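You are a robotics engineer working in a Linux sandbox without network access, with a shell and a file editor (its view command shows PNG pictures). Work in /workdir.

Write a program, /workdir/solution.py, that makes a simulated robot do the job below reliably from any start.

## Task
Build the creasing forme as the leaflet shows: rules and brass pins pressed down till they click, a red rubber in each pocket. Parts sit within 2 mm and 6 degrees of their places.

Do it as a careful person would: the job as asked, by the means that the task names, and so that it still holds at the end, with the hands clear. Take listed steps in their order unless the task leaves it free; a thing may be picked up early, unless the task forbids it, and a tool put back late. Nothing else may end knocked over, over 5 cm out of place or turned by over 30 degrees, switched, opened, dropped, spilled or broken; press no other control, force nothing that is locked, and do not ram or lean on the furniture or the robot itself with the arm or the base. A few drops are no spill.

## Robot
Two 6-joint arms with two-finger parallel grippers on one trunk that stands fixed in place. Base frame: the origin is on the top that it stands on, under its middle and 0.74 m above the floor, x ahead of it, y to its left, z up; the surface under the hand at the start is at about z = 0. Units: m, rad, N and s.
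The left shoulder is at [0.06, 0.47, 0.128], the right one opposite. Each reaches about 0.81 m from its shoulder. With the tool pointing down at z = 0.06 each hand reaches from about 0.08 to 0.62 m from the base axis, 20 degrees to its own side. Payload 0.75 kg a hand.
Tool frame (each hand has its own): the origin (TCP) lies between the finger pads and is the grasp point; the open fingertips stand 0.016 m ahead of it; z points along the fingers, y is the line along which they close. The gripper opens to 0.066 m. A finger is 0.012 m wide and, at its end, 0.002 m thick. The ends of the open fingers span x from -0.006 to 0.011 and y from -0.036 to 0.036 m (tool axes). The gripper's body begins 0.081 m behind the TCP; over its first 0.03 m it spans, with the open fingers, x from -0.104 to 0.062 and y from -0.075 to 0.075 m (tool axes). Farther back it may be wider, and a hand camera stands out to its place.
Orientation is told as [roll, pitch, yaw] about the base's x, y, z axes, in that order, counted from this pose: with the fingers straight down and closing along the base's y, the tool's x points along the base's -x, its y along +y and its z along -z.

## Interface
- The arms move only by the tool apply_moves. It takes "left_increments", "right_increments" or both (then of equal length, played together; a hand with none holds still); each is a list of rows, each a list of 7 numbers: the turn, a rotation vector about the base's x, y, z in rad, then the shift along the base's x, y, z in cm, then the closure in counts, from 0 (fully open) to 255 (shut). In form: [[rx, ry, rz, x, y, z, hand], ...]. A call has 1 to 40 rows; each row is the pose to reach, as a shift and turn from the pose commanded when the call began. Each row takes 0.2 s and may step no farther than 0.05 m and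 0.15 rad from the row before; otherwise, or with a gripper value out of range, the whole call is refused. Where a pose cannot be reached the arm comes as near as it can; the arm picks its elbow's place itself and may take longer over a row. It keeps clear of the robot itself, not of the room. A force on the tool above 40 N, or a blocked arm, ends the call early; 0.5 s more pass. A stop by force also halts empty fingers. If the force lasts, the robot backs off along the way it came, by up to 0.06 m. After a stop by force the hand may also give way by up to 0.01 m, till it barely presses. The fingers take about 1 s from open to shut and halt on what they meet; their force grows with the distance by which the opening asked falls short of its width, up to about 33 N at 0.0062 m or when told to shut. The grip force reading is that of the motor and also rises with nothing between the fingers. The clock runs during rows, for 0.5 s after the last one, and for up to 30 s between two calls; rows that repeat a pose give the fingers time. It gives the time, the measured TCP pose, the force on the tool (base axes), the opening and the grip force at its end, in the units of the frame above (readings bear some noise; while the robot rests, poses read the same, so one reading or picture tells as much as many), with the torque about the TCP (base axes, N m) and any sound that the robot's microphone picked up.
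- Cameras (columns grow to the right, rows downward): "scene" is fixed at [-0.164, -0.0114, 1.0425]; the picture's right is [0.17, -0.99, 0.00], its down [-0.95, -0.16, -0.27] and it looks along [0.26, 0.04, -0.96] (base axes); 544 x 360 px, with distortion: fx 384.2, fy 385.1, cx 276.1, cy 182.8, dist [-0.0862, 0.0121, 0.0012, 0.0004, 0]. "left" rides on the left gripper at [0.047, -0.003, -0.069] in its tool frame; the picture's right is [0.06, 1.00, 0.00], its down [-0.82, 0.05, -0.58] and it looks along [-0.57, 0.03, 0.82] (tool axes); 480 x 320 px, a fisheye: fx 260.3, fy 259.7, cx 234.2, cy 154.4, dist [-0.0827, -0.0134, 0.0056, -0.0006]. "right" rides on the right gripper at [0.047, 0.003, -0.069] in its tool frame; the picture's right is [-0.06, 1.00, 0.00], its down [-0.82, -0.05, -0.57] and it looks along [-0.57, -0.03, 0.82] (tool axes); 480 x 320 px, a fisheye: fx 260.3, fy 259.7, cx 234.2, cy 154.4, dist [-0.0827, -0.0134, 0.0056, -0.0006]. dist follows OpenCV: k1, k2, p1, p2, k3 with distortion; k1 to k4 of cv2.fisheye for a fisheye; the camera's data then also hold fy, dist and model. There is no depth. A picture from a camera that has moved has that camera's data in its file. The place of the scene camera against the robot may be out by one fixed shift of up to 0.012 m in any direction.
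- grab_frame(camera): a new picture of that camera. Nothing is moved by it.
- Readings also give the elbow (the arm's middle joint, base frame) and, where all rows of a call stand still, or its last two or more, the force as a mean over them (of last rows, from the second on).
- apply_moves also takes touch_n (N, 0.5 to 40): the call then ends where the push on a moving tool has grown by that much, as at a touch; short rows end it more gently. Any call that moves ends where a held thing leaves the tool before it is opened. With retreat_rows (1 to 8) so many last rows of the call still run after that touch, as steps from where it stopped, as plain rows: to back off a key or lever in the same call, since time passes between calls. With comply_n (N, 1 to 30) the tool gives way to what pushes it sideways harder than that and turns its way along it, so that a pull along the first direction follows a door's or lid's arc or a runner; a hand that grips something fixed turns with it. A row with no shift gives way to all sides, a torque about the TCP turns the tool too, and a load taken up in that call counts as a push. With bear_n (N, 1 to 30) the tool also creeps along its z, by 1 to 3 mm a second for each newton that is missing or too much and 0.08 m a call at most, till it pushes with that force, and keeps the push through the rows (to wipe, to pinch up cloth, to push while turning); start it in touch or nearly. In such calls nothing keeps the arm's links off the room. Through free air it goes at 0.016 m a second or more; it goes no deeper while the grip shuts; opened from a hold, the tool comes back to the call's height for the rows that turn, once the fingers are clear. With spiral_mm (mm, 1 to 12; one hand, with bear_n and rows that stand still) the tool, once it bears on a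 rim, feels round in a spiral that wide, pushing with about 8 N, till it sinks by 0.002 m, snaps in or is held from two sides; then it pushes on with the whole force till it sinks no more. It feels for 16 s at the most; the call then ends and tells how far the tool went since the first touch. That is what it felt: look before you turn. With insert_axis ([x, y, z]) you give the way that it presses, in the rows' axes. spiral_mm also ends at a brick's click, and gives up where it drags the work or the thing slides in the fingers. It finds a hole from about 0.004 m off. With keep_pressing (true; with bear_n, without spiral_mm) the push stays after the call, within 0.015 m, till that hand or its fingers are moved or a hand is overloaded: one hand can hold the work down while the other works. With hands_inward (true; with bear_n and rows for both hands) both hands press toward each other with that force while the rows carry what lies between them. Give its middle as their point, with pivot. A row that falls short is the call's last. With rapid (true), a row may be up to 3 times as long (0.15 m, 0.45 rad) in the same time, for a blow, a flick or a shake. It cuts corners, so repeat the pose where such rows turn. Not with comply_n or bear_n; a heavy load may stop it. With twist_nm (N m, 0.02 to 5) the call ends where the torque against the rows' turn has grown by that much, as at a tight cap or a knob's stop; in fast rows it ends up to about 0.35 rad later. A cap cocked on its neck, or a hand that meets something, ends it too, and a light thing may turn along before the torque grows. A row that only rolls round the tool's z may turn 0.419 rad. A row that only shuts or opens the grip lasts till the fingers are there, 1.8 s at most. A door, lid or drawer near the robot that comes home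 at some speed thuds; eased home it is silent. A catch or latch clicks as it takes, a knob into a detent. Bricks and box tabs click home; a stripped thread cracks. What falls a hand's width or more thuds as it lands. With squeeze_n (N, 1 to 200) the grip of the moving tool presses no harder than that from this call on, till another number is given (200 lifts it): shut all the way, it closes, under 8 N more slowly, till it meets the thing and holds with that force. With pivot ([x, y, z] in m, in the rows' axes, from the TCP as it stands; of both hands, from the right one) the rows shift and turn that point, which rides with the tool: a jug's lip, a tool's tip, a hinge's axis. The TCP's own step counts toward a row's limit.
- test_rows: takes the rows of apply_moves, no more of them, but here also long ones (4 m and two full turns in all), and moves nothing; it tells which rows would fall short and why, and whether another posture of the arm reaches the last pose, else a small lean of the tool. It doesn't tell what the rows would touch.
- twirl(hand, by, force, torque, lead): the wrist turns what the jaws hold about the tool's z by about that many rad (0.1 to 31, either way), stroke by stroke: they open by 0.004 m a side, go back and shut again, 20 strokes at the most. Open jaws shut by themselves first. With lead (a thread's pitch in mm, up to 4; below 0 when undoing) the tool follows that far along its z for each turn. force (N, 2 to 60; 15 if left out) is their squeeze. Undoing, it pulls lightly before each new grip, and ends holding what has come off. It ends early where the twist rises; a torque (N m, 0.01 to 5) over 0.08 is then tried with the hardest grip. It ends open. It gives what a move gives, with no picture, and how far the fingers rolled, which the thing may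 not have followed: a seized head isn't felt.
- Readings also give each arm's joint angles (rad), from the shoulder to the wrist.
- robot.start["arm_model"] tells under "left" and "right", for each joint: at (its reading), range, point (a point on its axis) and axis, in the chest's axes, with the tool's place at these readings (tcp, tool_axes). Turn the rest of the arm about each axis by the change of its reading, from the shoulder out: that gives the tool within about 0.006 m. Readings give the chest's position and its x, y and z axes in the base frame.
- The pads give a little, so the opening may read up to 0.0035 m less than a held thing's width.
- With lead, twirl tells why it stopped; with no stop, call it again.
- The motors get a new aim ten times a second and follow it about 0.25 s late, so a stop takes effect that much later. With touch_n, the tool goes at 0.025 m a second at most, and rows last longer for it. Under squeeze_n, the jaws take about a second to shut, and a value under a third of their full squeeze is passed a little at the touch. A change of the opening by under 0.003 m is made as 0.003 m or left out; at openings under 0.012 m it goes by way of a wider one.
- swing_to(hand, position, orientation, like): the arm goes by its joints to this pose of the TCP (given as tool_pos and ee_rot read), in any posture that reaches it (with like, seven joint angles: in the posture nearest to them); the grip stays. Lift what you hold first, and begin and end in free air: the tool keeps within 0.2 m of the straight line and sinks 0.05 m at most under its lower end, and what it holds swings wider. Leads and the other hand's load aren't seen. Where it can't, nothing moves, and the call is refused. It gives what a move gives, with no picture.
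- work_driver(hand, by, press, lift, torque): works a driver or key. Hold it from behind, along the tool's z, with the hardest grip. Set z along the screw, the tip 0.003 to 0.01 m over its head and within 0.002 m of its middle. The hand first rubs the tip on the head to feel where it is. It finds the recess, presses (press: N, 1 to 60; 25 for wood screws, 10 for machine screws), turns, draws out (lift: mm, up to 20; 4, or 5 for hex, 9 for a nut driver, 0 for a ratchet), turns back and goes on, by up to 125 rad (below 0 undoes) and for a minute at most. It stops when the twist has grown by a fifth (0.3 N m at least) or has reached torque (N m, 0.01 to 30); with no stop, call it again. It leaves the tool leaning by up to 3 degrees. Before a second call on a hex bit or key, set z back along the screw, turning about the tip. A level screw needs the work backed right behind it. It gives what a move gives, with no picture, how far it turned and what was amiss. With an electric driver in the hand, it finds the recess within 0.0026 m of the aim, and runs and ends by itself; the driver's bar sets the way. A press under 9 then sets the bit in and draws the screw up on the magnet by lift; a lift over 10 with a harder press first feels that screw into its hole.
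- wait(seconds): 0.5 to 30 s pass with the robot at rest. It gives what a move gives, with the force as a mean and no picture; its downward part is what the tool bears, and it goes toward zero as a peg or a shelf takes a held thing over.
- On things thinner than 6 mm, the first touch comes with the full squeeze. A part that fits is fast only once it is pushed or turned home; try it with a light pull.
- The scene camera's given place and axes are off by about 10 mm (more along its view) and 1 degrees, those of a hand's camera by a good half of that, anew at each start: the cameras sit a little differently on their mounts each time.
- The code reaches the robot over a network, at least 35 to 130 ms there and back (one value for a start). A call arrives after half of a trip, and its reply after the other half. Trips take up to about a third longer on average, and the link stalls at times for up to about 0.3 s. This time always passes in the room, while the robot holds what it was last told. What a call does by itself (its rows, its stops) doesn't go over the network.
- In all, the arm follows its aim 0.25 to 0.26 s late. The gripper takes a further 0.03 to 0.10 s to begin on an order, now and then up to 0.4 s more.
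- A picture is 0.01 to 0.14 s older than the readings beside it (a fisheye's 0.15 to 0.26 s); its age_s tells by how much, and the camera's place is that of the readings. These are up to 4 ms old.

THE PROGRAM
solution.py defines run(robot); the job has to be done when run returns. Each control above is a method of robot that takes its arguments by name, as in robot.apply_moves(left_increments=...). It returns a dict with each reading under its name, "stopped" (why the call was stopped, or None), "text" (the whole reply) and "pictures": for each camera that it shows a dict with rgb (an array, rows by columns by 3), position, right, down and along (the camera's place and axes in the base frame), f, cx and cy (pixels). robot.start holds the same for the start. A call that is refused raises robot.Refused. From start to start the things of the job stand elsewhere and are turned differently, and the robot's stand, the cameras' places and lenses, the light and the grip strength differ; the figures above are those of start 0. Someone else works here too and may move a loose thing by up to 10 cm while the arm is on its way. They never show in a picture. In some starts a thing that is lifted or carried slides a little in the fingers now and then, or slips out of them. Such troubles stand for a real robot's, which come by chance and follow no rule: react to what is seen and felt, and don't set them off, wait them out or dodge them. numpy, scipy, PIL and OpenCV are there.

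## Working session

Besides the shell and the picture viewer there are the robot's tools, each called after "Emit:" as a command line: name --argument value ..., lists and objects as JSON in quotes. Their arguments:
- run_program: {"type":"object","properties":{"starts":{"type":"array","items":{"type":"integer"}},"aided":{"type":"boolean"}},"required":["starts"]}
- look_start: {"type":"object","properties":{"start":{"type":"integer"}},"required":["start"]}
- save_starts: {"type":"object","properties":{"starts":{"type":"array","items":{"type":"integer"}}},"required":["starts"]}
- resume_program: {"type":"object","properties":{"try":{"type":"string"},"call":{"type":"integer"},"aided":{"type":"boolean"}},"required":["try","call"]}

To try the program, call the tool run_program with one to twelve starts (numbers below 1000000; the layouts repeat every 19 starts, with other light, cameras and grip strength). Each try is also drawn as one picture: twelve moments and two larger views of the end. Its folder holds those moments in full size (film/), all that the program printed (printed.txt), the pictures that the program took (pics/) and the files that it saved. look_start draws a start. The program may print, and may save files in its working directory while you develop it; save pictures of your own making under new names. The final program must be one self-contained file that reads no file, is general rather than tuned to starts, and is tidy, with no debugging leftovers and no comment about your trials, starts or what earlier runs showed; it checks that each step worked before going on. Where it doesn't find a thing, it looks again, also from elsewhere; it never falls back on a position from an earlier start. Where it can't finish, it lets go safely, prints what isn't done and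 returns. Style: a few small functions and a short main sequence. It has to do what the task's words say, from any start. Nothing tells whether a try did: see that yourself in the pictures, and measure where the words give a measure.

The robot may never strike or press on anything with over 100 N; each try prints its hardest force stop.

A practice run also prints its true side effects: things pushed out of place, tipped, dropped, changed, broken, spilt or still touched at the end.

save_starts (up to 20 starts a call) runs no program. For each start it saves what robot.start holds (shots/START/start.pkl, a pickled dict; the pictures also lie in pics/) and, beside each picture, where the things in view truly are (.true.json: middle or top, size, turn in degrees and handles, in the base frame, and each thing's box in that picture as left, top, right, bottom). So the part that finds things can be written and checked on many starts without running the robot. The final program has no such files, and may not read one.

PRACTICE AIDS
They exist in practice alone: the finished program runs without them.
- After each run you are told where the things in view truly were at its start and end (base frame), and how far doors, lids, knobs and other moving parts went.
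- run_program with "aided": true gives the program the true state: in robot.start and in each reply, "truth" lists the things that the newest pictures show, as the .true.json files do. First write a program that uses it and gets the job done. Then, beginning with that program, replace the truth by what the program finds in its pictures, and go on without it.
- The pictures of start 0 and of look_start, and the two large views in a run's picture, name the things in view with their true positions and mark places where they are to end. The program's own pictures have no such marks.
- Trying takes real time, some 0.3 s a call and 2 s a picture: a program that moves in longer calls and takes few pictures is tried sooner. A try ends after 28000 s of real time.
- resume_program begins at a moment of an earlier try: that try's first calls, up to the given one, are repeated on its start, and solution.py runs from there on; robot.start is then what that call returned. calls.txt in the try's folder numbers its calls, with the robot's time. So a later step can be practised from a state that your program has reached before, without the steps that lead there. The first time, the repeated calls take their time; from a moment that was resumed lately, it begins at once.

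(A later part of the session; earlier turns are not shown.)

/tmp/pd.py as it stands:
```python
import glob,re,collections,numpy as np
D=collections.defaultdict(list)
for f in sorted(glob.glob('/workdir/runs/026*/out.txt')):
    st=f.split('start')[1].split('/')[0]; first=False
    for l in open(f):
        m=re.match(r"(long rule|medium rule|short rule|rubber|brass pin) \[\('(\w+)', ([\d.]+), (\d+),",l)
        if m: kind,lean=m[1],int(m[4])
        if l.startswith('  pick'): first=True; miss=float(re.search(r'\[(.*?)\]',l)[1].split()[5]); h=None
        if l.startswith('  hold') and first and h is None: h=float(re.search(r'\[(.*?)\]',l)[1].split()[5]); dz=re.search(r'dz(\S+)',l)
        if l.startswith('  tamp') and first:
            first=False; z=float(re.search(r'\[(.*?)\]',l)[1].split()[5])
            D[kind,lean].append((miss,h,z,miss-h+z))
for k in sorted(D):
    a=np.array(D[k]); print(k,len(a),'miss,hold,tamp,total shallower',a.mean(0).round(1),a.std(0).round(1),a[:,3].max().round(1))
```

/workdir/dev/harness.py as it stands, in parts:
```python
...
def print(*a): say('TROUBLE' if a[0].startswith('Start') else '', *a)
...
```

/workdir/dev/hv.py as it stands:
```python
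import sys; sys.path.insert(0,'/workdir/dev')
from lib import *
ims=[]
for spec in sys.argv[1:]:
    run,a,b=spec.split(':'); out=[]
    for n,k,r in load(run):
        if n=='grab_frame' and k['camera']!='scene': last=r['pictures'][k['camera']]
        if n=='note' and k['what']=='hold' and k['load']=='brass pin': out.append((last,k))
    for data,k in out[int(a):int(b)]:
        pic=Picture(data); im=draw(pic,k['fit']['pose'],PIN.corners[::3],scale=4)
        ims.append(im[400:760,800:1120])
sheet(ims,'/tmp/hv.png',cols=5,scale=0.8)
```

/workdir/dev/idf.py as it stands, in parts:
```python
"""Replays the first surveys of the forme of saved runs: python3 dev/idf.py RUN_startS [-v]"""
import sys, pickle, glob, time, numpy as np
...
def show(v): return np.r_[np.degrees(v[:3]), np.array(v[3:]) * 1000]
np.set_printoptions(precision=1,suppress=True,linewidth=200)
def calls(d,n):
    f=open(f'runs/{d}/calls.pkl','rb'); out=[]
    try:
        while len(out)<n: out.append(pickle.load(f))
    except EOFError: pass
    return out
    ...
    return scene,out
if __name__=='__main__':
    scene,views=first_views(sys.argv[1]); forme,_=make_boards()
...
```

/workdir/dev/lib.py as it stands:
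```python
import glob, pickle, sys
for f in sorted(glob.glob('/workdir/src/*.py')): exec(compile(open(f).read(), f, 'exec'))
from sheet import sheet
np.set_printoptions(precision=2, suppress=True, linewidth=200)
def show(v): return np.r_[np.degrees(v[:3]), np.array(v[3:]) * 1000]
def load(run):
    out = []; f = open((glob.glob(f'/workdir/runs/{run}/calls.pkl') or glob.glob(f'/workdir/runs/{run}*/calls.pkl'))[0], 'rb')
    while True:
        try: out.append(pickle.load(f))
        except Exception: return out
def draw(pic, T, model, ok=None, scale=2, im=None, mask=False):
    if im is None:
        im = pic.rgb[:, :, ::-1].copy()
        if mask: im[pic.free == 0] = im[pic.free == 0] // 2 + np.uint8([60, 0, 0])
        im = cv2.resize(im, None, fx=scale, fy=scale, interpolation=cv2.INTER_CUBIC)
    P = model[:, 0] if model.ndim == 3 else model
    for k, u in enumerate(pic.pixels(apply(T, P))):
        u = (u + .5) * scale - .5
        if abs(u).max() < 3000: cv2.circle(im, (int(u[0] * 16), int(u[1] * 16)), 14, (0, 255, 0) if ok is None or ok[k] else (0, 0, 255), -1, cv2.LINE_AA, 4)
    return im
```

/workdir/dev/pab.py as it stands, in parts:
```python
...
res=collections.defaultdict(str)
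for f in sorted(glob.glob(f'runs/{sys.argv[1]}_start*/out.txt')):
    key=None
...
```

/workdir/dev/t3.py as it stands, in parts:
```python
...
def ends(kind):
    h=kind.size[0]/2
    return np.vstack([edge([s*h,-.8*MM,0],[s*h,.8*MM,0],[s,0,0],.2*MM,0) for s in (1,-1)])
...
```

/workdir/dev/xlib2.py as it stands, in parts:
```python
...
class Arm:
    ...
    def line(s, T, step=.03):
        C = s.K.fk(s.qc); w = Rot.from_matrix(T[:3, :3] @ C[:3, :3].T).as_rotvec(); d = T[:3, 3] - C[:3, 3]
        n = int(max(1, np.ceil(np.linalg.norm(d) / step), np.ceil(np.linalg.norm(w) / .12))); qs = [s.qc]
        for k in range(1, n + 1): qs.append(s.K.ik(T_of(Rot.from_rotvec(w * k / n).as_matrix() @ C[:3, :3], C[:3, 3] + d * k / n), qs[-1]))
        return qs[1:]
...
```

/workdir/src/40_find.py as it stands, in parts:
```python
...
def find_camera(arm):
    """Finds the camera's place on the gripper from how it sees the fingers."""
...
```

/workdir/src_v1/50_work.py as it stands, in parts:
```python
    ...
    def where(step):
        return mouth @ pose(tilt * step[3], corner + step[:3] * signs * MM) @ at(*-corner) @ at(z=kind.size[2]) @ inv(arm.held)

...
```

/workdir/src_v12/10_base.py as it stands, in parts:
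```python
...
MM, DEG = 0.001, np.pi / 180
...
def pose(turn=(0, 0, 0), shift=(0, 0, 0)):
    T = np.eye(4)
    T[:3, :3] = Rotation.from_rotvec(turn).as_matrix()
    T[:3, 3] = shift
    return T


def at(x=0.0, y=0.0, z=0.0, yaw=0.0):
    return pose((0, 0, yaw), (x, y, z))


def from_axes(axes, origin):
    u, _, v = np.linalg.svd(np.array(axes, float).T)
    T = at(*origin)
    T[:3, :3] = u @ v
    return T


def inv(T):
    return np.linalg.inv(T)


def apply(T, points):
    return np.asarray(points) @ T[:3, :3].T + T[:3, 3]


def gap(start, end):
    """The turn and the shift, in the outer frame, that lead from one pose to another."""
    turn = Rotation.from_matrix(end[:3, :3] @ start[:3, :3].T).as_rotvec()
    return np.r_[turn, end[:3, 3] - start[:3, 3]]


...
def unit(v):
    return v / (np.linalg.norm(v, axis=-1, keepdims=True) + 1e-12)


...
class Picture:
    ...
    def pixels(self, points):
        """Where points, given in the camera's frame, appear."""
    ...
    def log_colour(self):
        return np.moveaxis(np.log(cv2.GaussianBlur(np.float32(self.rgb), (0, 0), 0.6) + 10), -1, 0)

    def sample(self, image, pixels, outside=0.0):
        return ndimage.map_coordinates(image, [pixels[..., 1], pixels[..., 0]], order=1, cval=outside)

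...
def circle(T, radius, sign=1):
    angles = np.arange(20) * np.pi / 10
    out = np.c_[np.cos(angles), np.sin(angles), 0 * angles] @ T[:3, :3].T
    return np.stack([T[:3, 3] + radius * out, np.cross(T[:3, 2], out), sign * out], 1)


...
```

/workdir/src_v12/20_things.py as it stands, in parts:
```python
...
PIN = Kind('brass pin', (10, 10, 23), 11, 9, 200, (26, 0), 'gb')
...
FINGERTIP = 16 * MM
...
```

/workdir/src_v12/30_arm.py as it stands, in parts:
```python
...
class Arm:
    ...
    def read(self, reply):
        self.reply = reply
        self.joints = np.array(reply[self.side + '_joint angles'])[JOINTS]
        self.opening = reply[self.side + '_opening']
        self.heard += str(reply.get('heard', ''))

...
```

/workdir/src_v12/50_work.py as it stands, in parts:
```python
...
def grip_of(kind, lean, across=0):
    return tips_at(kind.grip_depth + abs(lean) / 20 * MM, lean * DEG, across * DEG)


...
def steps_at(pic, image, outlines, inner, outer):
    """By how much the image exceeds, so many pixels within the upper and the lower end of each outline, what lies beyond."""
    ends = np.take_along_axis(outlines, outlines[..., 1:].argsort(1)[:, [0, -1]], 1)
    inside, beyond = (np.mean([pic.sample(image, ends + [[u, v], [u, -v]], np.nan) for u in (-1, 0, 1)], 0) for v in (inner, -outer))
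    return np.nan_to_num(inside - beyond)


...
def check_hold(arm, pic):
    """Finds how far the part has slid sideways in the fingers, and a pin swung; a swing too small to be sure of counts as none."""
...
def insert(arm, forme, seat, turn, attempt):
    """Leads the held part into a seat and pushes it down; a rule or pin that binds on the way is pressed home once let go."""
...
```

View /tmp/v.png

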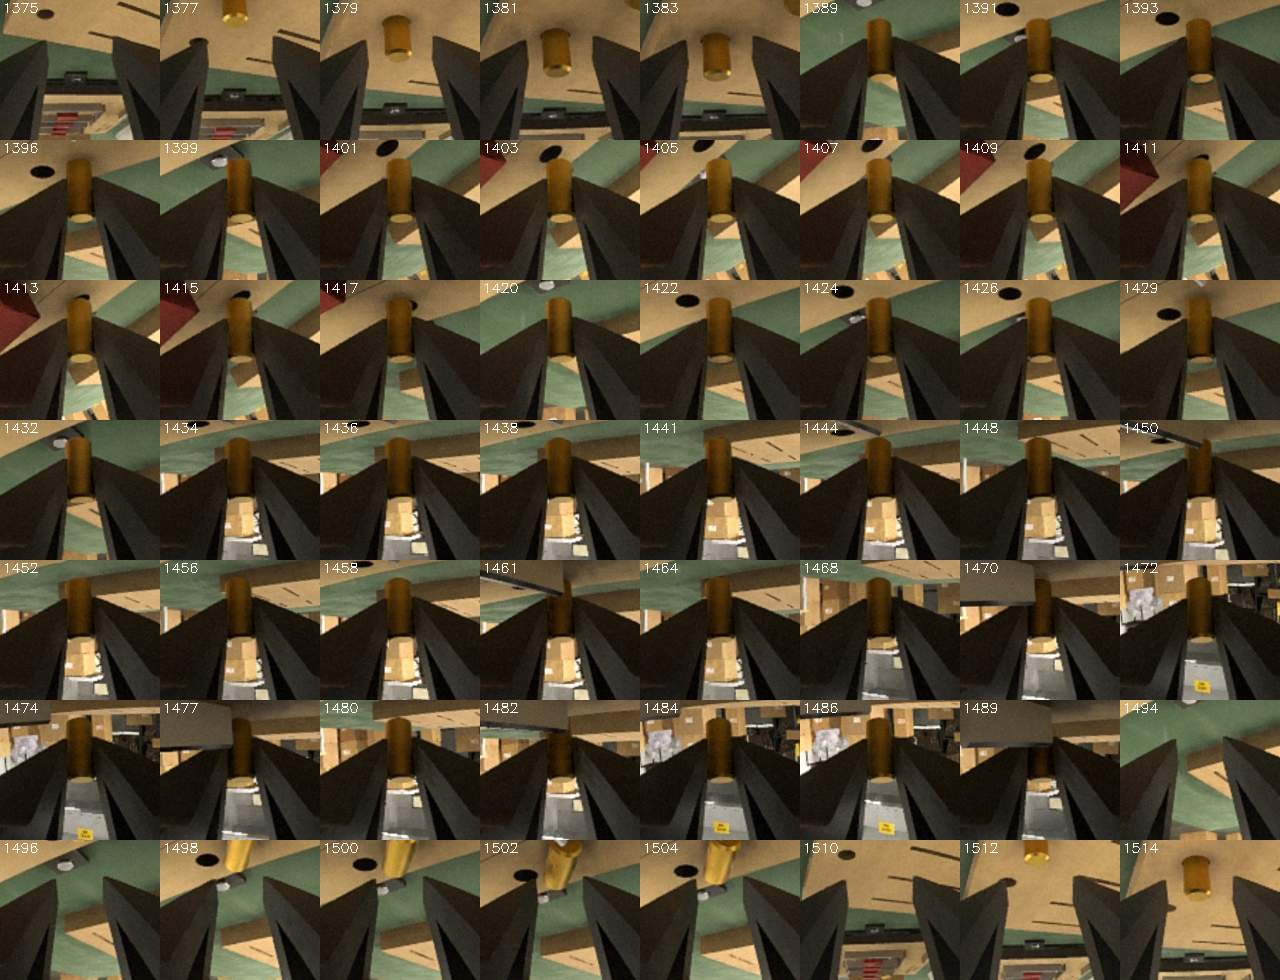

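```bash
cd /workdir && cat > dev/h2285.py <<'E'
import sys,json; sys.path.insert(0,'dev')
exec(open('dev/idf.py').read().split("if __name__")[0])
D='runs/052_start2285/pics/'
def load(n):
    d=json.load(open(D+'%03d_right.json'%n)); d['rgb']=cv2.imread(D+'%03d_right.png'%n)[...,::-1].copy(); return Picture(d)
class A: pass
arm=A(); arm.opening=0.040
arm.camera=from_axes([[-.06,1,0],[-.82,-.05,-.57],[-.57,-.03,.82]],[.047,.003,-.069])
ns=sorted(int(f.split('/')[-1].split('_')[0]) for f in glob.glob(D+'*_right.png'))
arm.look=lambda masked=False: load(ns[2]); find_camera(arm); print(ns[:5],show(gap(at(),arm.camera)))
for n in (1383,1396,1399,1429,1432,1434,1464,1468,1486):
    T=load(n).pose@inv(arm.camera); print(n,'lean %.0f'%np.degrees(np.arccos(-T[2,2])),end='; ')
print()
def say(*a): print(*a,end=' ')
def truth_near(a): return ''
arm.load=PIN; tiles=[]
lean=int(sys.argv[1])
for n in (1389,1396,1399,1420,1429,1432,1444,1464,1472,1486):
    arm.held=inv(grip_of(PIN,lean)); pic=load(n); print(n,end=' '); check_hold(arm,pic); print()
    im=cv2.resize(pic.rgb[70:170,205:285,::-1],None,fx=3,fy=3,interpolation=cv2.INTER_CUBIC)
    im=np.uint8(255*(im/255)**0.7)
    for p in pic.pixels(apply(inv(arm.camera)@arm.held,PIN.corners)): cv2.circle(im,tuple(np.int32((p-[205,70]+.5)*3)),0,(255,255,0))
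    cv2.putText(im,str(n),(2,12),0,.45,(255,255,255),1); tiles.append(im)
cv2.imwrite('/tmp/v.png',np.vstack([np.hstack(tiles[:5]),np.hstack(tiles[5:])]))
E
python3 dev/h2285.py 20
```

```text
[0, 6, 9, 10, 13] [-26.9 -28.   90.5  44.1  -1.6 -67.7]
1383 lean 28; 1396 lean 34; 1399 lean 34; 1429 lean 35; 1432 lean 34; 1434 lean 55; 1464 lean 53; 1468 lean 60; 1486 lean 67; 
1389   raw swing -9.0   hold 0.571 -2.0 -9.0  
1396   raw swing -7.5   hold 0.529 -2.0 -7.5  
1399   raw swing -7.5   hold 0.579 -2.0 -7.5  
1420   raw swing -4.5   hold 0.535 -0.4 0.0  
1429   raw swing -1.5   hold 0.522 -0.4 0.0  
1432   raw swing -1.5   hold 0.626 -0.4 0.0  
1444   raw swing -3.0   hold 0.723 -0.4 0.0  
1464   raw swing -1.5   hold 0.627 -0.4 0.0  
1472   raw swing 0.0   hold 0.667 -0.4 0.0  
1486   raw swing -1.5   hold 0.672 -0.0 0.0  
```

View /tmp/v.png

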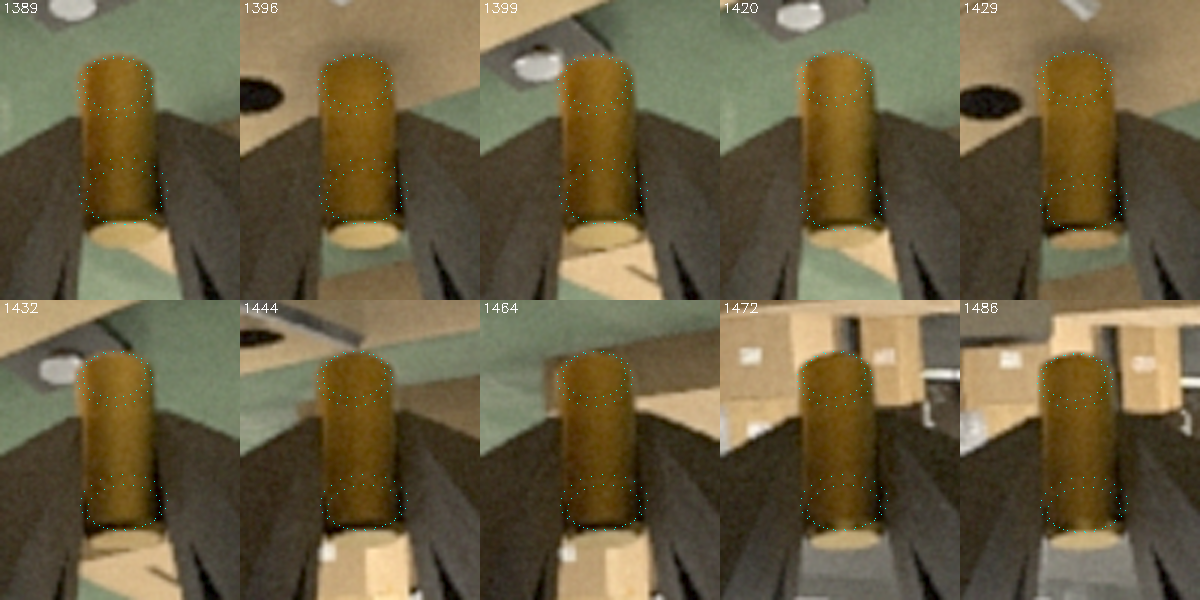

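```bash
cd /workdir && wc -l dev/pd.py dev/pe.py dev/pine.py dev/hv.py && cut -c1-200 dev/pd.py && cut -c1-200 dev/pe.py && ls -la dev/pd.pkl && du -sh runs && df -h /workdir | tail -1 && ls runs | cut -c1-3 | uniq -c | tr '\n' ' '
```

```text
  20 dev/pd.py
  18 dev/pe.py
  41 dev/pine.py
  12 dev/hv.py
  91 total
import sys; sys.path.insert(0,'/workdir/dev')
from lib import *
P=[]
for run in sorted(glob.glob('runs/04[5-8]*/calls.pkl')):
    run=run.split('/')[1]; prev=None; fresh=False
    txt=[l for l in open(f'runs/{run}/out.txt') if l.startswith(('  hold','  closed','  enter'))]
    flags=[]; f=False
    for l in txt:
        if l.startswith('  closed'): f=True
        if l.startswith('  enter'): f=False
        if l.startswith('  hold'): flags.append(f)
    j=-1
    for nm,k,r in load(run):
        if nm=='grab_frame': last=r
        if nm=='note' and k['what']=='sight': prev=k
        if nm=='note' and k['what']=='hold':
            j+=1
            if k['load']=='brass pin':
                P.append(dict(run=run,pic=list(last['pictures'].values())[0],camera=k['camera'],held=k['held'],fresh=flags[j],fit=k['fit']['pose']))
pickle.dump(P,open('dev/pd.pkl','wb')); print(len(P),sum(p['fresh'] for p in P))
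import sys; sys.path.insert(0,'/workdir/dev')
from lib import *
P=pickle.load(open('/workdir/dev/pd.pkl','rb'))
slides, swings = np.array(list(product(np.arange(-10, 10, 0.25), np.arange(-54, 55, 2)))).T
pads=at(z=FINGERTIP - 4 * MM)
def shifts_of(p):
    level=np.cross([0,1,0],p['held'][:3,2])
    S=np.tile(np.eye(4),(len(slides),1,1)); S[:,:3,:3]=Rotation.from_rotvec(np.c_[0*swings,swings*DEG,0*swings]).as_matrix(); S[:,:3,3]=level*slides[:,None]*MM
    return inv(p['camera'])@pads@S@inv(pads)
def project(pic,S,pts): return pic.pixels(np.einsum('kij,nj->kni',S[:,:3,:3],pts)+S[:,None,:3,3])
def features(p):
    pic=Picture(p['pic']); S=shifts_of(p); colour=pic.log_colour(); tint=np.minimum(np.tanh((colour[1]-colour[2])/2),.35)
    out=project(pic,S,apply(p['held'],PIN.corners[np.isin(np.arange(96)//4,(0,12))])*[1,0,1])
    top=out[:,[0,4]]
    ch=lambda lines,reach: np.minimum(np.linalg.norm([steps_at(pic,im,lines,reach,reach) for im in colour],axis=0),1.2)
    return dict(tw=steps_at(pic,tint,out,1.5,1.5),whole=ch(out,1.5),top=ch(top,2.5),top15=ch(top,1.5),tt=steps_at(pic,tint,top,1.5,1.5),gap=abs(top[:,0,1]-top[:,1,1]))
if __name__=='__main__':
    pickle.dump([{k:np.float32(v) for k,v in features(p).items()} for p in P],open('/tmp/pf.pkl','wb'))
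-rw-r--r-- 1 agent agent 181983782 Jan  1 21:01 dev/pd.pkl
20G	runs
/dev/vda        252G   21G   61G  26% /
      1 002       1 003       1 004       1 005       1 007       1 008       1 009       1 010       1 011       1 012       1 013       1 014       1 015       1 016       1 017       1 018       1 019       1 020       1 021       1 022       1 023       3 024       8 025      12 026       6 027       1 028       1 029       8 030       8 031      10 032      12 033      12 034       1 035      12 036      12 037       3 038       1 039       1 040       1 041       6 042       6 043      12 044       4 045       4 046      12 047      12 048       6 049       4 050      12 051      12 052 
```

```bash
cd /workdir && cat > dev/pd.py <<'E'
import sys,pickle,glob,numpy as np
from multiprocessing import Pool
def one(path):
    run=path.split('/')[1]; P=[]
    txt=[l for l in open(f'runs/{run}/out.txt') if l.startswith(('  hold','  closed','  enter'))]
    flags=[]; f=False
    for l in txt:
        if l.startswith('  closed'): f=True
        if l.startswith('  enter'): f=False
        if l.startswith('  hold'):
            flags.append(f)
            if len(l.split())>3 and l.split()[3] not in ('0.0','-0.0'): f=False
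    j=-1; F=open(path,'rb')
    while True:
        try: nm,k,r=pickle.load(F)
        except Exception: break
        if nm=='grab_frame': last=r
        if nm=='note' and k['what']=='hold':
            j+=1
            if k['load']=='brass pin':
                P.append(dict(run=run,pic=list(last['pictures'].values())[0],camera=k['camera'],held=k['held'],fresh=flags[j],fit=k['fit']['pose']))
    return P
if __name__=='__main__':
    paths=sorted(glob.glob('runs/04[4-9]*/calls.pkl')+glob.glob('runs/05*/calls.pkl'))
    P=sum(Pool(2).map(one,paths,1),[])
    pickle.dump(P,open('dev/pd.pkl','wb')); print(len(P),sum(p['fresh'] for p in P),len({p['run'] for p in P}))
E
time python3 dev/pd.py; cat > dev/psheet.py <<'E'
import sys; sys.path.insert(0,'dev')
exec(open('dev/idf.py').read().split("def calls")[0])
P=pickle.load(open('dev/pd.pkl','rb'))
def tile(p,label,poses=(),z=2):
    pic=Picture(p['pic']); c=np.int32(pic.pixels(apply(inv(p['camera']),[0,0,.012])))+[0,0]
    o=c-[20,42]; im=cv2.resize(pic.rgb[o[1]:o[1]+90,o[0]:o[0]+40,::-1],None,fx=z,fy=z,interpolation=cv2.INTER_CUBIC); im=np.uint8(255*(im/255)**0.75)
    for T,col,x in poses:
        px=pic.pixels(apply(T,PIN.corners)); top=px[PIN.corners[:,2]==0,1]
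        for v in (px[:,1].min(),top.min(),px[:,1].max()):
            y=int((v-o[1]+.5)*z); cv2.line(im,(x,y),(x+12,y),col)
    cv2.putText(im,label,(1,9),0,.33,(255,255,255),1); return im
def sheet(T,n=16):
    while len(T)%n: T.append(T[0]*0)
    cv2.imwrite('/tmp/v.png',np.vstack([np.hstack(T[k:k+n]) for k in range(0,len(T),n)]))
lean=lambda p: np.degrees(np.arctan2(p['held'][0,2],-p['held'][2,2]))
if __name__=='__main__':
    F=[p for p in P if p['fresh']]; import collections; print(collections.Counter(int(round(lean(p)/4)*4) for p in F))
    rng=np.random.default_rng(0); seen={}
    for i in rng.permutation(len(F)): seen.setdefault((F[i]['run'],round(lean(F[i])/15)),F[i])
    S=list(seen.values()); S=sorted(S[:80],key=lean)
    sheet([tile(p,'%s %.0f'%(p['run'][9:],lean(p)),[(inv(p['camera'])@p['held'],(255,255,0),0)]) for p in S])
E
python3 dev/psheet.py
```

```text
707 585 53
Counter({-20: 223, 0: 150, -8: 82, -36: 44, -28: 37, -12: 34, 20: 3, -32: 3, 8: 3, 36: 2, 28: 2, 32: 1, 12: 1})
real	0m35.975s
user	0m4.380s
sys	0m4.347s
```

View /tmp/v.png

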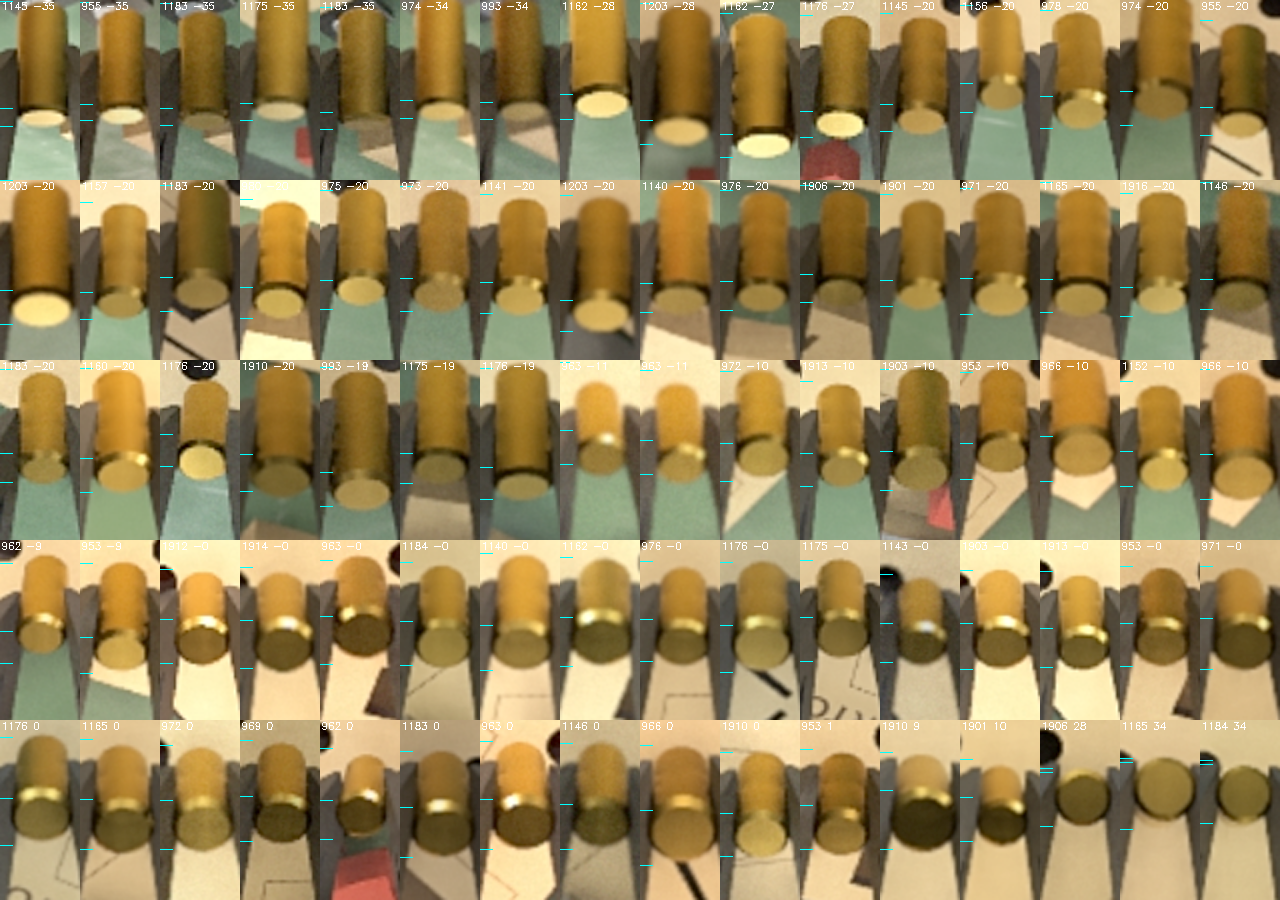

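```bash
cd /workdir && cat > dev/pe.py <<'E'
import sys,json; sys.path.insert(0,'dev')
exec(open('dev/psheet.py').read().split("if __name__")[0])
D='runs/052_start2285/pics/'
for n in (1389,1396,1399,1420,1429,1432,1444,1464,1472,1486):
    d=json.load(open(D+'%03d_right.json'%n)); d['rgb']=cv2.imread(D+'%03d_right.png'%n)[...,::-1].copy()
    P.append(dict(run='052_start2285',pic=d,camera=pose(np.radians([-26.9,-28.,90.5]),np.array([44.1,-1.6,-67.7])*MM),held=inv(grip_of(PIN,28)),fresh=n<1400))
slides, swings = np.array(list(product(np.arange(-10, 10, 0.25), np.arange(-54, 55, 2)))).T
pads=at(z=FINGERTIP - 4 * MM)
def shifts_of(p):
    level=np.cross([0,1,0],p['held'][:3,2])
    S=np.tile(np.eye(4),(len(slides),1,1)); S[:,:3,:3]=Rotation.from_rotvec(np.c_[0*swings,swings*DEG,0*swings]).as_matrix(); S[:,:3,3]=level*slides[:,None]*MM
    return inv(p['camera'])@pads@S@inv(pads)
def project(pic,S,pts): return pic.pixels(np.einsum('kij,nj->kni',S[:,:3,:3],pts)+S[:,None,:3,3])
def features(p):
    pic=Picture(p['pic']); S=shifts_of(p); colour=pic.log_colour(); tint=np.minimum(np.tanh((colour[1]-colour[2])/2),.35)
    out=project(pic,S,apply(p['held'],PIN.corners[np.isin(np.arange(96)//4,(0,12))])*[1,0,1])
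    top=out[:,[0,4]]
    ch=lambda lines,reach: np.minimum(np.linalg.norm([steps_at(pic,im,lines,reach,reach) for im in colour],axis=0),1.2)
    tw,whole,tp=steps_at(pic,tint,out,1.5,1.5),ch(out,1.5),ch(top,2.5)
    f=dict(tfoot=tw[:,0],tend=tw[:,1],cfoot=whole[:,0],cend=whole[:,1],cnear=tp[:,0])
    H=p['held'].copy(); H[1,3]=0
    rim=project(pic,S,apply(H,PIN.corners[PIN.corners[:,2]==0])); mid=rim.mean(1,keepdims=True)
    col=lambda px: np.stack([pic.sample(c,px) for c in colour],-1)
    radial=(rim-mid)/abs(rim-mid).max(1,keepdims=True); normal=unit(radial/abs(rim-mid).max(1,keepdims=True).clip(1))
    inside=col(np.concatenate([mid+(rim-mid)*k for k in (0.3,0.7)],1)); face=inside.mean(1,keepdims=True)
    spread=np.linalg.norm(inside-face,axis=-1).mean(1)
    f['spread']=spread; f['lspread']=np.log(spread+0.03)
    for r in (1.2,):
        step=np.linalg.norm(col(rim+r*normal)-col(rim-r*normal),axis=-1)
        for nm,g in (('sat',np.tanh(step/0.5)),('log',np.log(step+0.05))):
            f['rim'+nm]=g.mean(1)
            for part,m in (('near',radial[...,1]<-.45),('far',radial[...,1]>.45)): f[part+nm]=(g*m).sum(1)/m.sum(1).clip(1)
    f['beyond']=np.tanh(np.linalg.norm(col(rim+1.5*normal)-face,axis=-1)/0.4).mean(1)
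    f['facetint']=np.minimum(np.tanh((face[:,0,1]-face[:,0,2])/2),.25)
    return {k:np.float32(v) for k,v in f.items()}
if __name__=='__main__':
    from multiprocessing import Pool
    pickle.dump(Pool(2).map(features,P),open('/tmp/pf.pkl','wb'))
E
time python3 dev/pe.py; cat > dev/pt.py <<'E'
import sys; sys.path.insert(0,'dev')
exec(open('dev/pe.py').read().rsplit("if __name__",1)[0])
from scipy.optimize import minimize
F=pickle.load(open('/tmp/pf.pkl','rb')); fresh=np.array([p['fresh'] for p in P]); leans=np.array([lean(p) for p in P])
X=lambda names: np.stack([np.stack([f[n] for n in names],-1) for f in F])
ok=(abs(swings)<=4)&(abs(slides)<6)
def report(name,score):
    row=[]
    for c in (0,25,-25):
        e=swings[score(c).argmax(1)][fresh]; row.append('c%+d: >7:%3d >12:%3d >20:%3d'%(c,(abs(e)>7).sum(),(abs(e)>12).sum(),(abs(e)>20).sum()))
    print(name,' | '.join(row),'2285:',swings[score(0).argmax(1)][-10:],flush=True)
def old(c): return (X(['tfoot','tend','cfoot','cend','cnear'])@np.float32([1,1,.15,.15,.1]))*np.exp(-.5*((slides/8)**2+((swings-c)/40)**2))
def train(names):
    A=X(names); T=A[fresh][::2]
    def loss(w):
        s=T@np.float32(w)-.5*(slides/3)**2; e=np.exp(s-s.max(1,keepdims=True)); a=e/e.sum(1,keepdims=True); m=(a*ok).sum(1)
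        b=a*ok/(m[:,None]+1e-30); k=m/(m+0.003)
        return -np.log(m+0.003).mean()+1e-4*w@w, -np.einsum('n,nk,nkf->f',k,np.float32(b-a),T,optimize=True)/len(T)+2e-4*w
    r=minimize(loss,np.array([-1. if 'spread' in n else 1. for n in names]),jac=True,method='L-BFGS-B',options=dict(maxiter=40))
    print('  loss %.3f'%r.fun,dict(zip(names,np.round(r.x,1).tolist()))); s=A@np.float32(r.x)
    report('  ',lambda c:s-.5*((slides/3)**2+((swings-c)/20)**2))
if __name__=='__main__':
    print(fresh.sum()); report('old',old)
    for names in sys.argv[1:]: train(names.split(','))
E
python3 dev/pt.py tfoot,tend,cfoot,cend,cnear tfoot,tend,cfoot,rimsat,lspread tfoot,tend,cfoot,nearlog,farlog,rimlog,lspread,beyond,facetint tfoot,rimlog,lspread tfoot,beyond,lspread
```

```text
588
old c+0: >7: 20 >12:  7 >20:  2 | c+25: >7: 82 >12: 61 >20: 51 | c-25: >7: 52 >12: 24 >20: 18 2285: [-16. -16. -16. -12.  -8.  -8. -10.  -8.  -8.  -8.]
  loss 0.719 {'tfoot': 23.1, 'tend': 17.0, 'cfoot': 3.8, 'cend': 3.1, 'cnear': 1.7}
   c+0: >7: 26 >12: 10 >20:  4 | c+25: >7: 52 >12: 38 >20: 29 | c-25: >7: 70 >12: 47 >20: 41 2285: [-18. -16. -16. -12.  -8.  -8. -12.  -8.  -8. -10.]
  loss 0.367 {'tfoot': 16.5, 'tend': 6.7, 'cfoot': 3.2, 'rimsat': 17.6, 'lspread': -2.5}
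   c+0: >7: 21 >12:  5 >20:  4 | c+25: >7: 19 >12:  7 >20:  6 | c-25: >7: 23 >12:  7 >20:  5 2285: [10. 10. 10. 20. 28. 28. 24. 28. 28. 28.]
  loss 0.308 {'tfoot': 15.4, 'tend': 2.8, 'cfoot': 3.0, 'nearlog': 1.5, 'farlog': 1.0, 'rimlog': 6.6, 'lspread': -3.2, 'beyond': 4.4, 'facetint': -0.1}
   c+0: >7: 16 >12:  4 >20:  2 | c+25: >7: 17 >12:  6 >20:  4 | c-25: >7: 23 >12:  8 >20:  6 2285: [10. 10. 10. 28. 28. 28. 28. 28. 28. 28.]
  loss 0.354 {'tfoot': 27.0, 'rimlog': 10.0, 'lspread': -2.5}
   c+0: >7: 17 >12:  5 >20:  3 | c+25: >7: 16 >12:  6 >20:  4 | c-25: >7: 19 >12:  3 >20:  2 2285: [30. 10. 12. 28. 28. 30. 28. 28. 28. 28.]
  loss 0.523 {'tfoot': 28.9, 'beyond': 20.3, 'lspread': -4.6}
   c+0: >7: 20 >12:  4 >20:  1 | c+25: >7: 24 >12: 10 >20:  6 | c-25: >7: 28 >12: 11 >20:  8 2285: [ 12.  12.  12.  18.  16.  20. -12. -16.  20.  20.]
real	0m57.390s
user	1m47.214s
sys	0m2.266s
```

```bash
cd /workdir && cat > dev/ends.py <<'E'
"""Crops of the forme in the last film frame of each try: python3 dev/ends.py RUN"""
import sys,glob,cv2,numpy as np
T=[]
for d in sorted(glob.glob(f'runs/{sys.argv[1]}_start*')):
    a=cv2.imread(sorted(glob.glob(d+'/film/*.png'))[-1]); first=cv2.imread(sorted(glob.glob(d+'/film/*.png'))[0])
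    red=lambda i:(i[...,2]>1.9*i[...,1].astype(float))&(i[...,2]>90)
    m=cv2.GaussianBlur(np.float32(red(a)&~cv2.dilate(np.uint8(red(first)),np.ones((5,5))).astype(bool)),(0,0),25); y,x=np.unravel_index(m.argmax(),m.shape)
    c=cv2.resize(cv2.getRectSubPix(a,(200,140),(float(x),float(y))),(426,298),interpolation=cv2.INTER_CUBIC)
    cv2.putText(c,d.split('start')[1],(4,16),0,.6,(255,255,255),2); T.append(c)
while len(T)%3: T.append(T[0]*0)
cv2.imwrite('/tmp/v.png',np.vstack([np.hstack(T[k:k+3]) for k in range(0,len(T),3)]))
E
python3 dev/ends.py 052; python3 dev/pt.py tfoot,cfoot,rimlog,lspread tfoot,cfoot,rimlog,spread tfoot,cfoot,rimlog,lspread,beyond tfoot,tend,cfoot,rimlog,lspread
```

```text
588
old c+0: >7: 20 >12:  7 >20:  2 | c+25: >7: 82 >12: 61 >20: 51 | c-25: >7: 52 >12: 24 >20: 18 2285: [-16. -16. -16. -12.  -8.  -8. -10.  -8.  -8.  -8.]
  loss 0.315 {'tfoot': 16.9, 'cfoot': 2.8, 'rimlog': 9.4, 'lspread': -3.2}
   c+0: >7: 17 >12:  5 >20:  3 | c+25: >7: 19 >12:  6 >20:  4 | c-25: >7: 26 >12: 10 >20:  9 2285: [10. 10. 10. 28. 28. 28. 28. 28. 28. 28.]
  loss 0.332 {'tfoot': 18.3, 'cfoot': 2.5, 'rimlog': 8.8, 'spread': -10.8}
   c+0: >7: 18 >12:  4 >20:  3 | c+25: >7: 18 >12:  6 >20:  4 | c-25: >7: 23 >12:  6 >20:  5 2285: [ 8. 10. 10. 28. 28. 28. 28. 28. 26. 28.]
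  loss 0.312 {'tfoot': 16.3, 'cfoot': 2.8, 'rimlog': 9.0, 'lspread': -3.1, 'beyond': 4.6}
   c+0: >7: 17 >12:  5 >20:  3 | c+25: >7: 19 >12:  6 >20:  4 | c-25: >7: 25 >12:  9 >20:  7 2285: [10. 10. 10. 28. 28. 28. 28. 28. 28. 28.]
  loss 0.313 {'tfoot': 16.4, 'tend': 3.4, 'cfoot': 3.0, 'rimlog': 9.0, 'lspread': -3.1}
   c+0: >7: 17 >12:  5 >20:  4 | c+25: >7: 19 >12:  6 >20:  4 | c-25: >7: 22 >12:  8 >20:  7 2285: [10. 10. 10. 28. 28. 28. 28. 28. 28. 28.]
```

View /tmp/v.png

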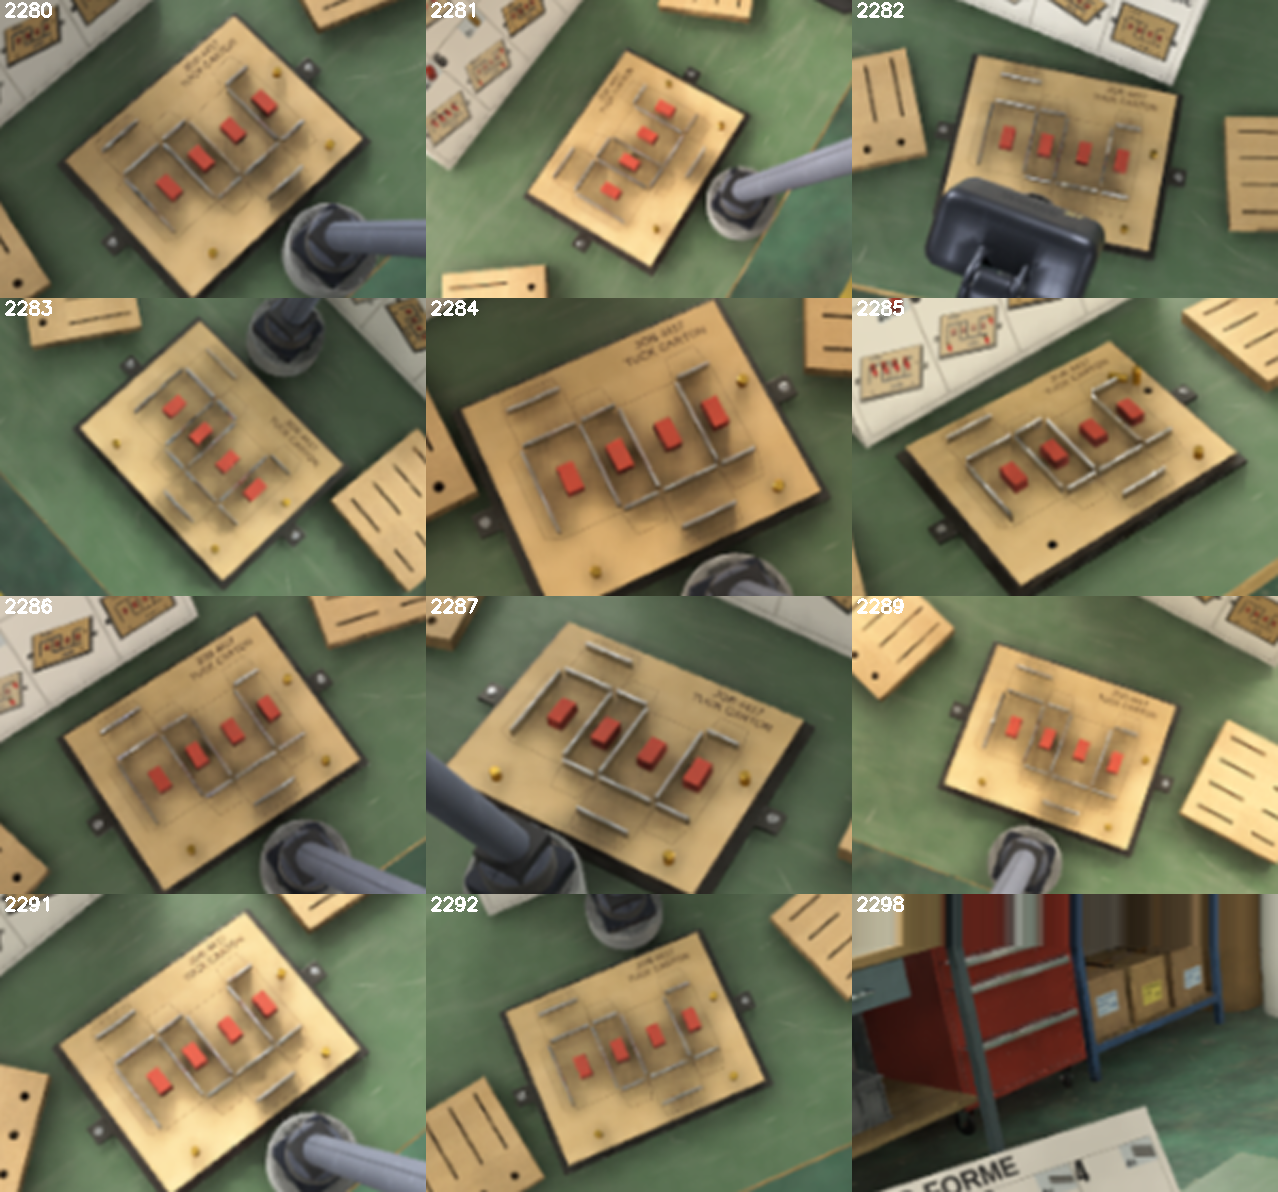

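```bash
cd /workdir && cat > dev/pv2.py <<'E'
import sys; sys.path.insert(0,'dev')
exec(open('dev/pt.py').read().rsplit("if __name__",1)[0])
s=X(['tfoot','rimlog','lspread'])@np.float32([27,10,-2.5])-.5*((slides/3)**2+(swings/20)**2)
best=s.argmax(1); e=swings[best]; o=swings[old(0).argmax(1)]
T=[]
for i in list(np.where(fresh&(abs(e)>7))[0])+list(np.where(~fresh&(abs(e-o)>9))[0])[:15]:
    p=P[i]; T.append(tile(p,'%s%.0f %+d/%+d'%('' if fresh[i] else '*',lean(p),e[i],o[i]),[(inv(p['camera'])@p['held'],(255,255,0),0),(shifts_of(p)[best[i]]@p['held'],(0,0,255),66)]))
sheet(T)
a=cv2.imread(sorted(glob.glob('runs/052_start2298/film/*.png'))[-1]); v=cv2.imread('/tmp/v.png')
cv2.imwrite('/tmp/v.png',np.vstack([v,cv2.resize(a[150:400],None,fx=2,fy=2,interpolation=cv2.INTER_CUBIC)]))
import collections
print('fresh mean/sd by lean',{k:(round(e[m].mean(),1),round(e[m].std(),1),int(m.sum())) for k in (-35,-28,-20,-10,0) for m in [fresh&(abs(leans-k)<3.5)&(abs(e)<12)]})
for k in (-35,-28,-20,-10,0): print(k,sorted(e[~fresh&(abs(leans-k)<4.5)].astype(int).tolist()))
print('slide sd',slides[best][fresh].std(),np.percentile(abs(slides[best][fresh]),[50,95,99]),'score',np.percentile(s.max(1),[0,1,5,50]))
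E
python3 dev/pv2.py
```

```text
fresh mean/sd by lean {-35: (np.float64(0.3), np.float64(1.5), 44), -28: (np.float64(0.7), np.float64(3.2), 38), -20: (np.float64(0.6), np.float64(2.0), 221), -10: (np.float64(0.1), np.float64(1.5), 116), 0: (np.float64(0.5), np.float64(1.6), 150)}
-35 [-6, -4, -2, -2, -2, 0, 2, 2, 4, 4, 20, 20, 22]
-28 [-8, 4, 8, 10, 10, 26, 28, 28, 28, 28, 28, 28, 30]
-20 [-44, -18, -12, -12, -10, -4, -2, -2, -2, 0, 0, 0, 0, 0, 0, 0, 0, 0, 0, 0, 0, 0, 4, 4, 4, 6, 6, 6, 6, 8, 22]
-10 [-10, -4, -2, -2, 0, 0, 0, 0, 0, 0, 0, 0, 0, 2, 2, 2, 2, 4, 4, 4, 4, 6, 6, 6, 8, 8, 8, 8, 8, 8, 10, 10, 18, 30]
0 [-4, -2, 0, 0, 0, 0, 0, 0, 0, 0, 0, 0, 0, 2, 4, 4, 4, 4, 4, 4, 4, 6, 8, 8, 8, 8, 8, 8, 8, 10, 10, 12, 12]
slide sd 1.1032493950311657 [0.5 2.4 3.8] score [1.5 2.5 4.5 9.3]
```

View /tmp/v.png

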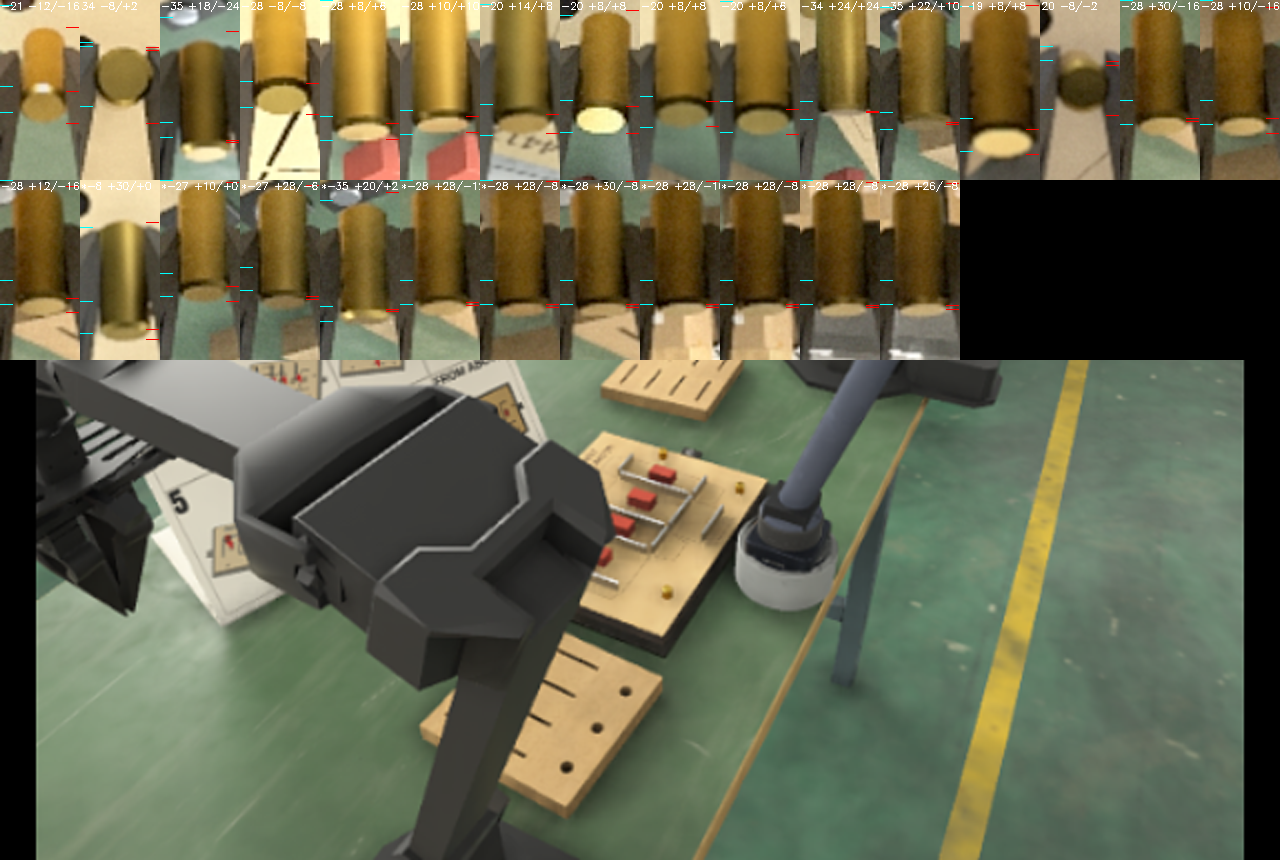

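```bash
cd /workdir && python3 - <<'E'
s=open('dev/pe.py').read()
a=s.index("    for r in (1.2,):"); b=s.index("    f['facetint']")
s=s[:a]+'''    for nm,k,r in (('a',0.7,1.2),('b',0.8,0.9),('c',0.6,1.2)):
        step=np.linalg.norm(col(rim+r*normal)-col(mid+(rim-mid)*k),axis=-1)
        f['rim'+nm]=np.log(step+0.05).mean(1); f['sat'+nm]=np.tanh(step/0.4).mean(1)
    depth=np.minimum(1.2,0.6*((rim-mid)*normal).sum(-1,keepdims=True))
    step=np.linalg.norm(col(rim+depth*normal)-col(rim-depth*normal),axis=-1)
    f['rimd']=np.log(step+0.05).mean(1); f['satd']=np.tanh(step/0.4).mean(1)
'''+s[b:]
open('dev/pe.py','w').write(s)
E
python3 dev/pe.py && (python3 dev/pt.py tfoot,rima,lspread tfoot,rimb,lspread tfoot,rimc,lspread tfoot,tend,cfoot,rimb,lspread > /tmp/a.txt & python3 dev/pt.py tfoot,rimd,lspread tfoot,satd,lspread tfoot,satb,lspread tfoot,tend,cfoot,rimd,lspread > /tmp/b.txt; wait); tail -n +3 /tmp/a.txt /tmp/b.txt
```

```text
==> /tmp/a.txt <==
  loss 0.365 {'tfoot': 26.3, 'rima': 10.1, 'lspread': -4.4}
   c+0: >7: 17 >12:  3 >20:  1 | c+25: >7: 17 >12:  4 >20:  1 | c-25: >7: 19 >12:  3 >20:  1 2285: [10. 10. 12. 16. 12. -4. 18. -2. 18. 18.]
  loss 0.333 {'tfoot': 24.1, 'rimb': 11.1, 'lspread': -3.7}
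   c+0: >7: 16 >12:  3 >20:  1 | c+25: >7: 16 >12:  3 >20:  0 | c-25: >7: 16 >12:  3 >20:  1 2285: [10. 10. 10. 14. 12. -6. -6. 28. 12. 16.]
  loss 0.374 {'tfoot': 26.6, 'rimc': 9.8, 'lspread': -5.2}
   c+0: >7: 16 >12:  3 >20:  1 | c+25: >7: 18 >12:  4 >20:  1 | c-25: >7: 21 >12:  4 >20:  2 2285: [10. 10. 12. 16. 12. -4. -4. -2. 18. 18.]
  loss 0.286 {'tfoot': 12.0, 'tend': 8.4, 'cfoot': 3.1, 'rimb': 9.9, 'lspread': -2.7}
   c+0: >7: 12 >12:  3 >20:  1 | c+25: >7: 12 >12:  3 >20:  1 | c-25: >7: 16 >12:  6 >20:  2 2285: [  8.   8.  10.  14.  14.  -6. -10.  28.  16.  16.]

==> /tmp/b.txt <==
  loss 0.349 {'tfoot': 26.2, 'rimd': 10.6, 'lspread': -2.1}
   c+0: >7: 17 >12:  3 >20:  1 | c+25: >7: 16 >12:  3 >20:  1 | c-25: >7: 19 >12:  3 >20:  1 2285: [10. 10. 10. 20. 22. 22. 20. 24. 20. 22.]
  loss 0.429 {'tfoot': 27.7, 'satd': 21.0, 'lspread': -2.1}
   c+0: >7: 18 >12:  3 >20:  1 | c+25: >7: 20 >12:  6 >20:  5 | c-25: >7: 22 >12:  3 >20:  1 2285: [12. 12. 12. 20. 24. 22. 22. 24. 22. 24.]
  loss 0.426 {'tfoot': 26.7, 'satb': 20.8, 'lspread': -3.2}
   c+0: >7: 18 >12:  3 >20:  1 | c+25: >7: 18 >12:  5 >20:  2 | c-25: >7: 23 >12:  7 >20:  3 2285: [ 12.  10.  12.  16.  -4.  -4. -14.  -4.  18.  18.]
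  loss 0.308 {'tfoot': 14.9, 'tend': 3.0, 'cfoot': 3.1, 'rimd': 9.6, 'lspread': -2.7}
   c+0: >7: 17 >12:  4 >20:  2 | c+25: >7: 18 >12:  4 >20:  2 | c-25: >7: 24 >12:  9 >20:  7 2285: [ 8. 10. 10. 16. 16. 22. 20. 24. 16. 22.]
```

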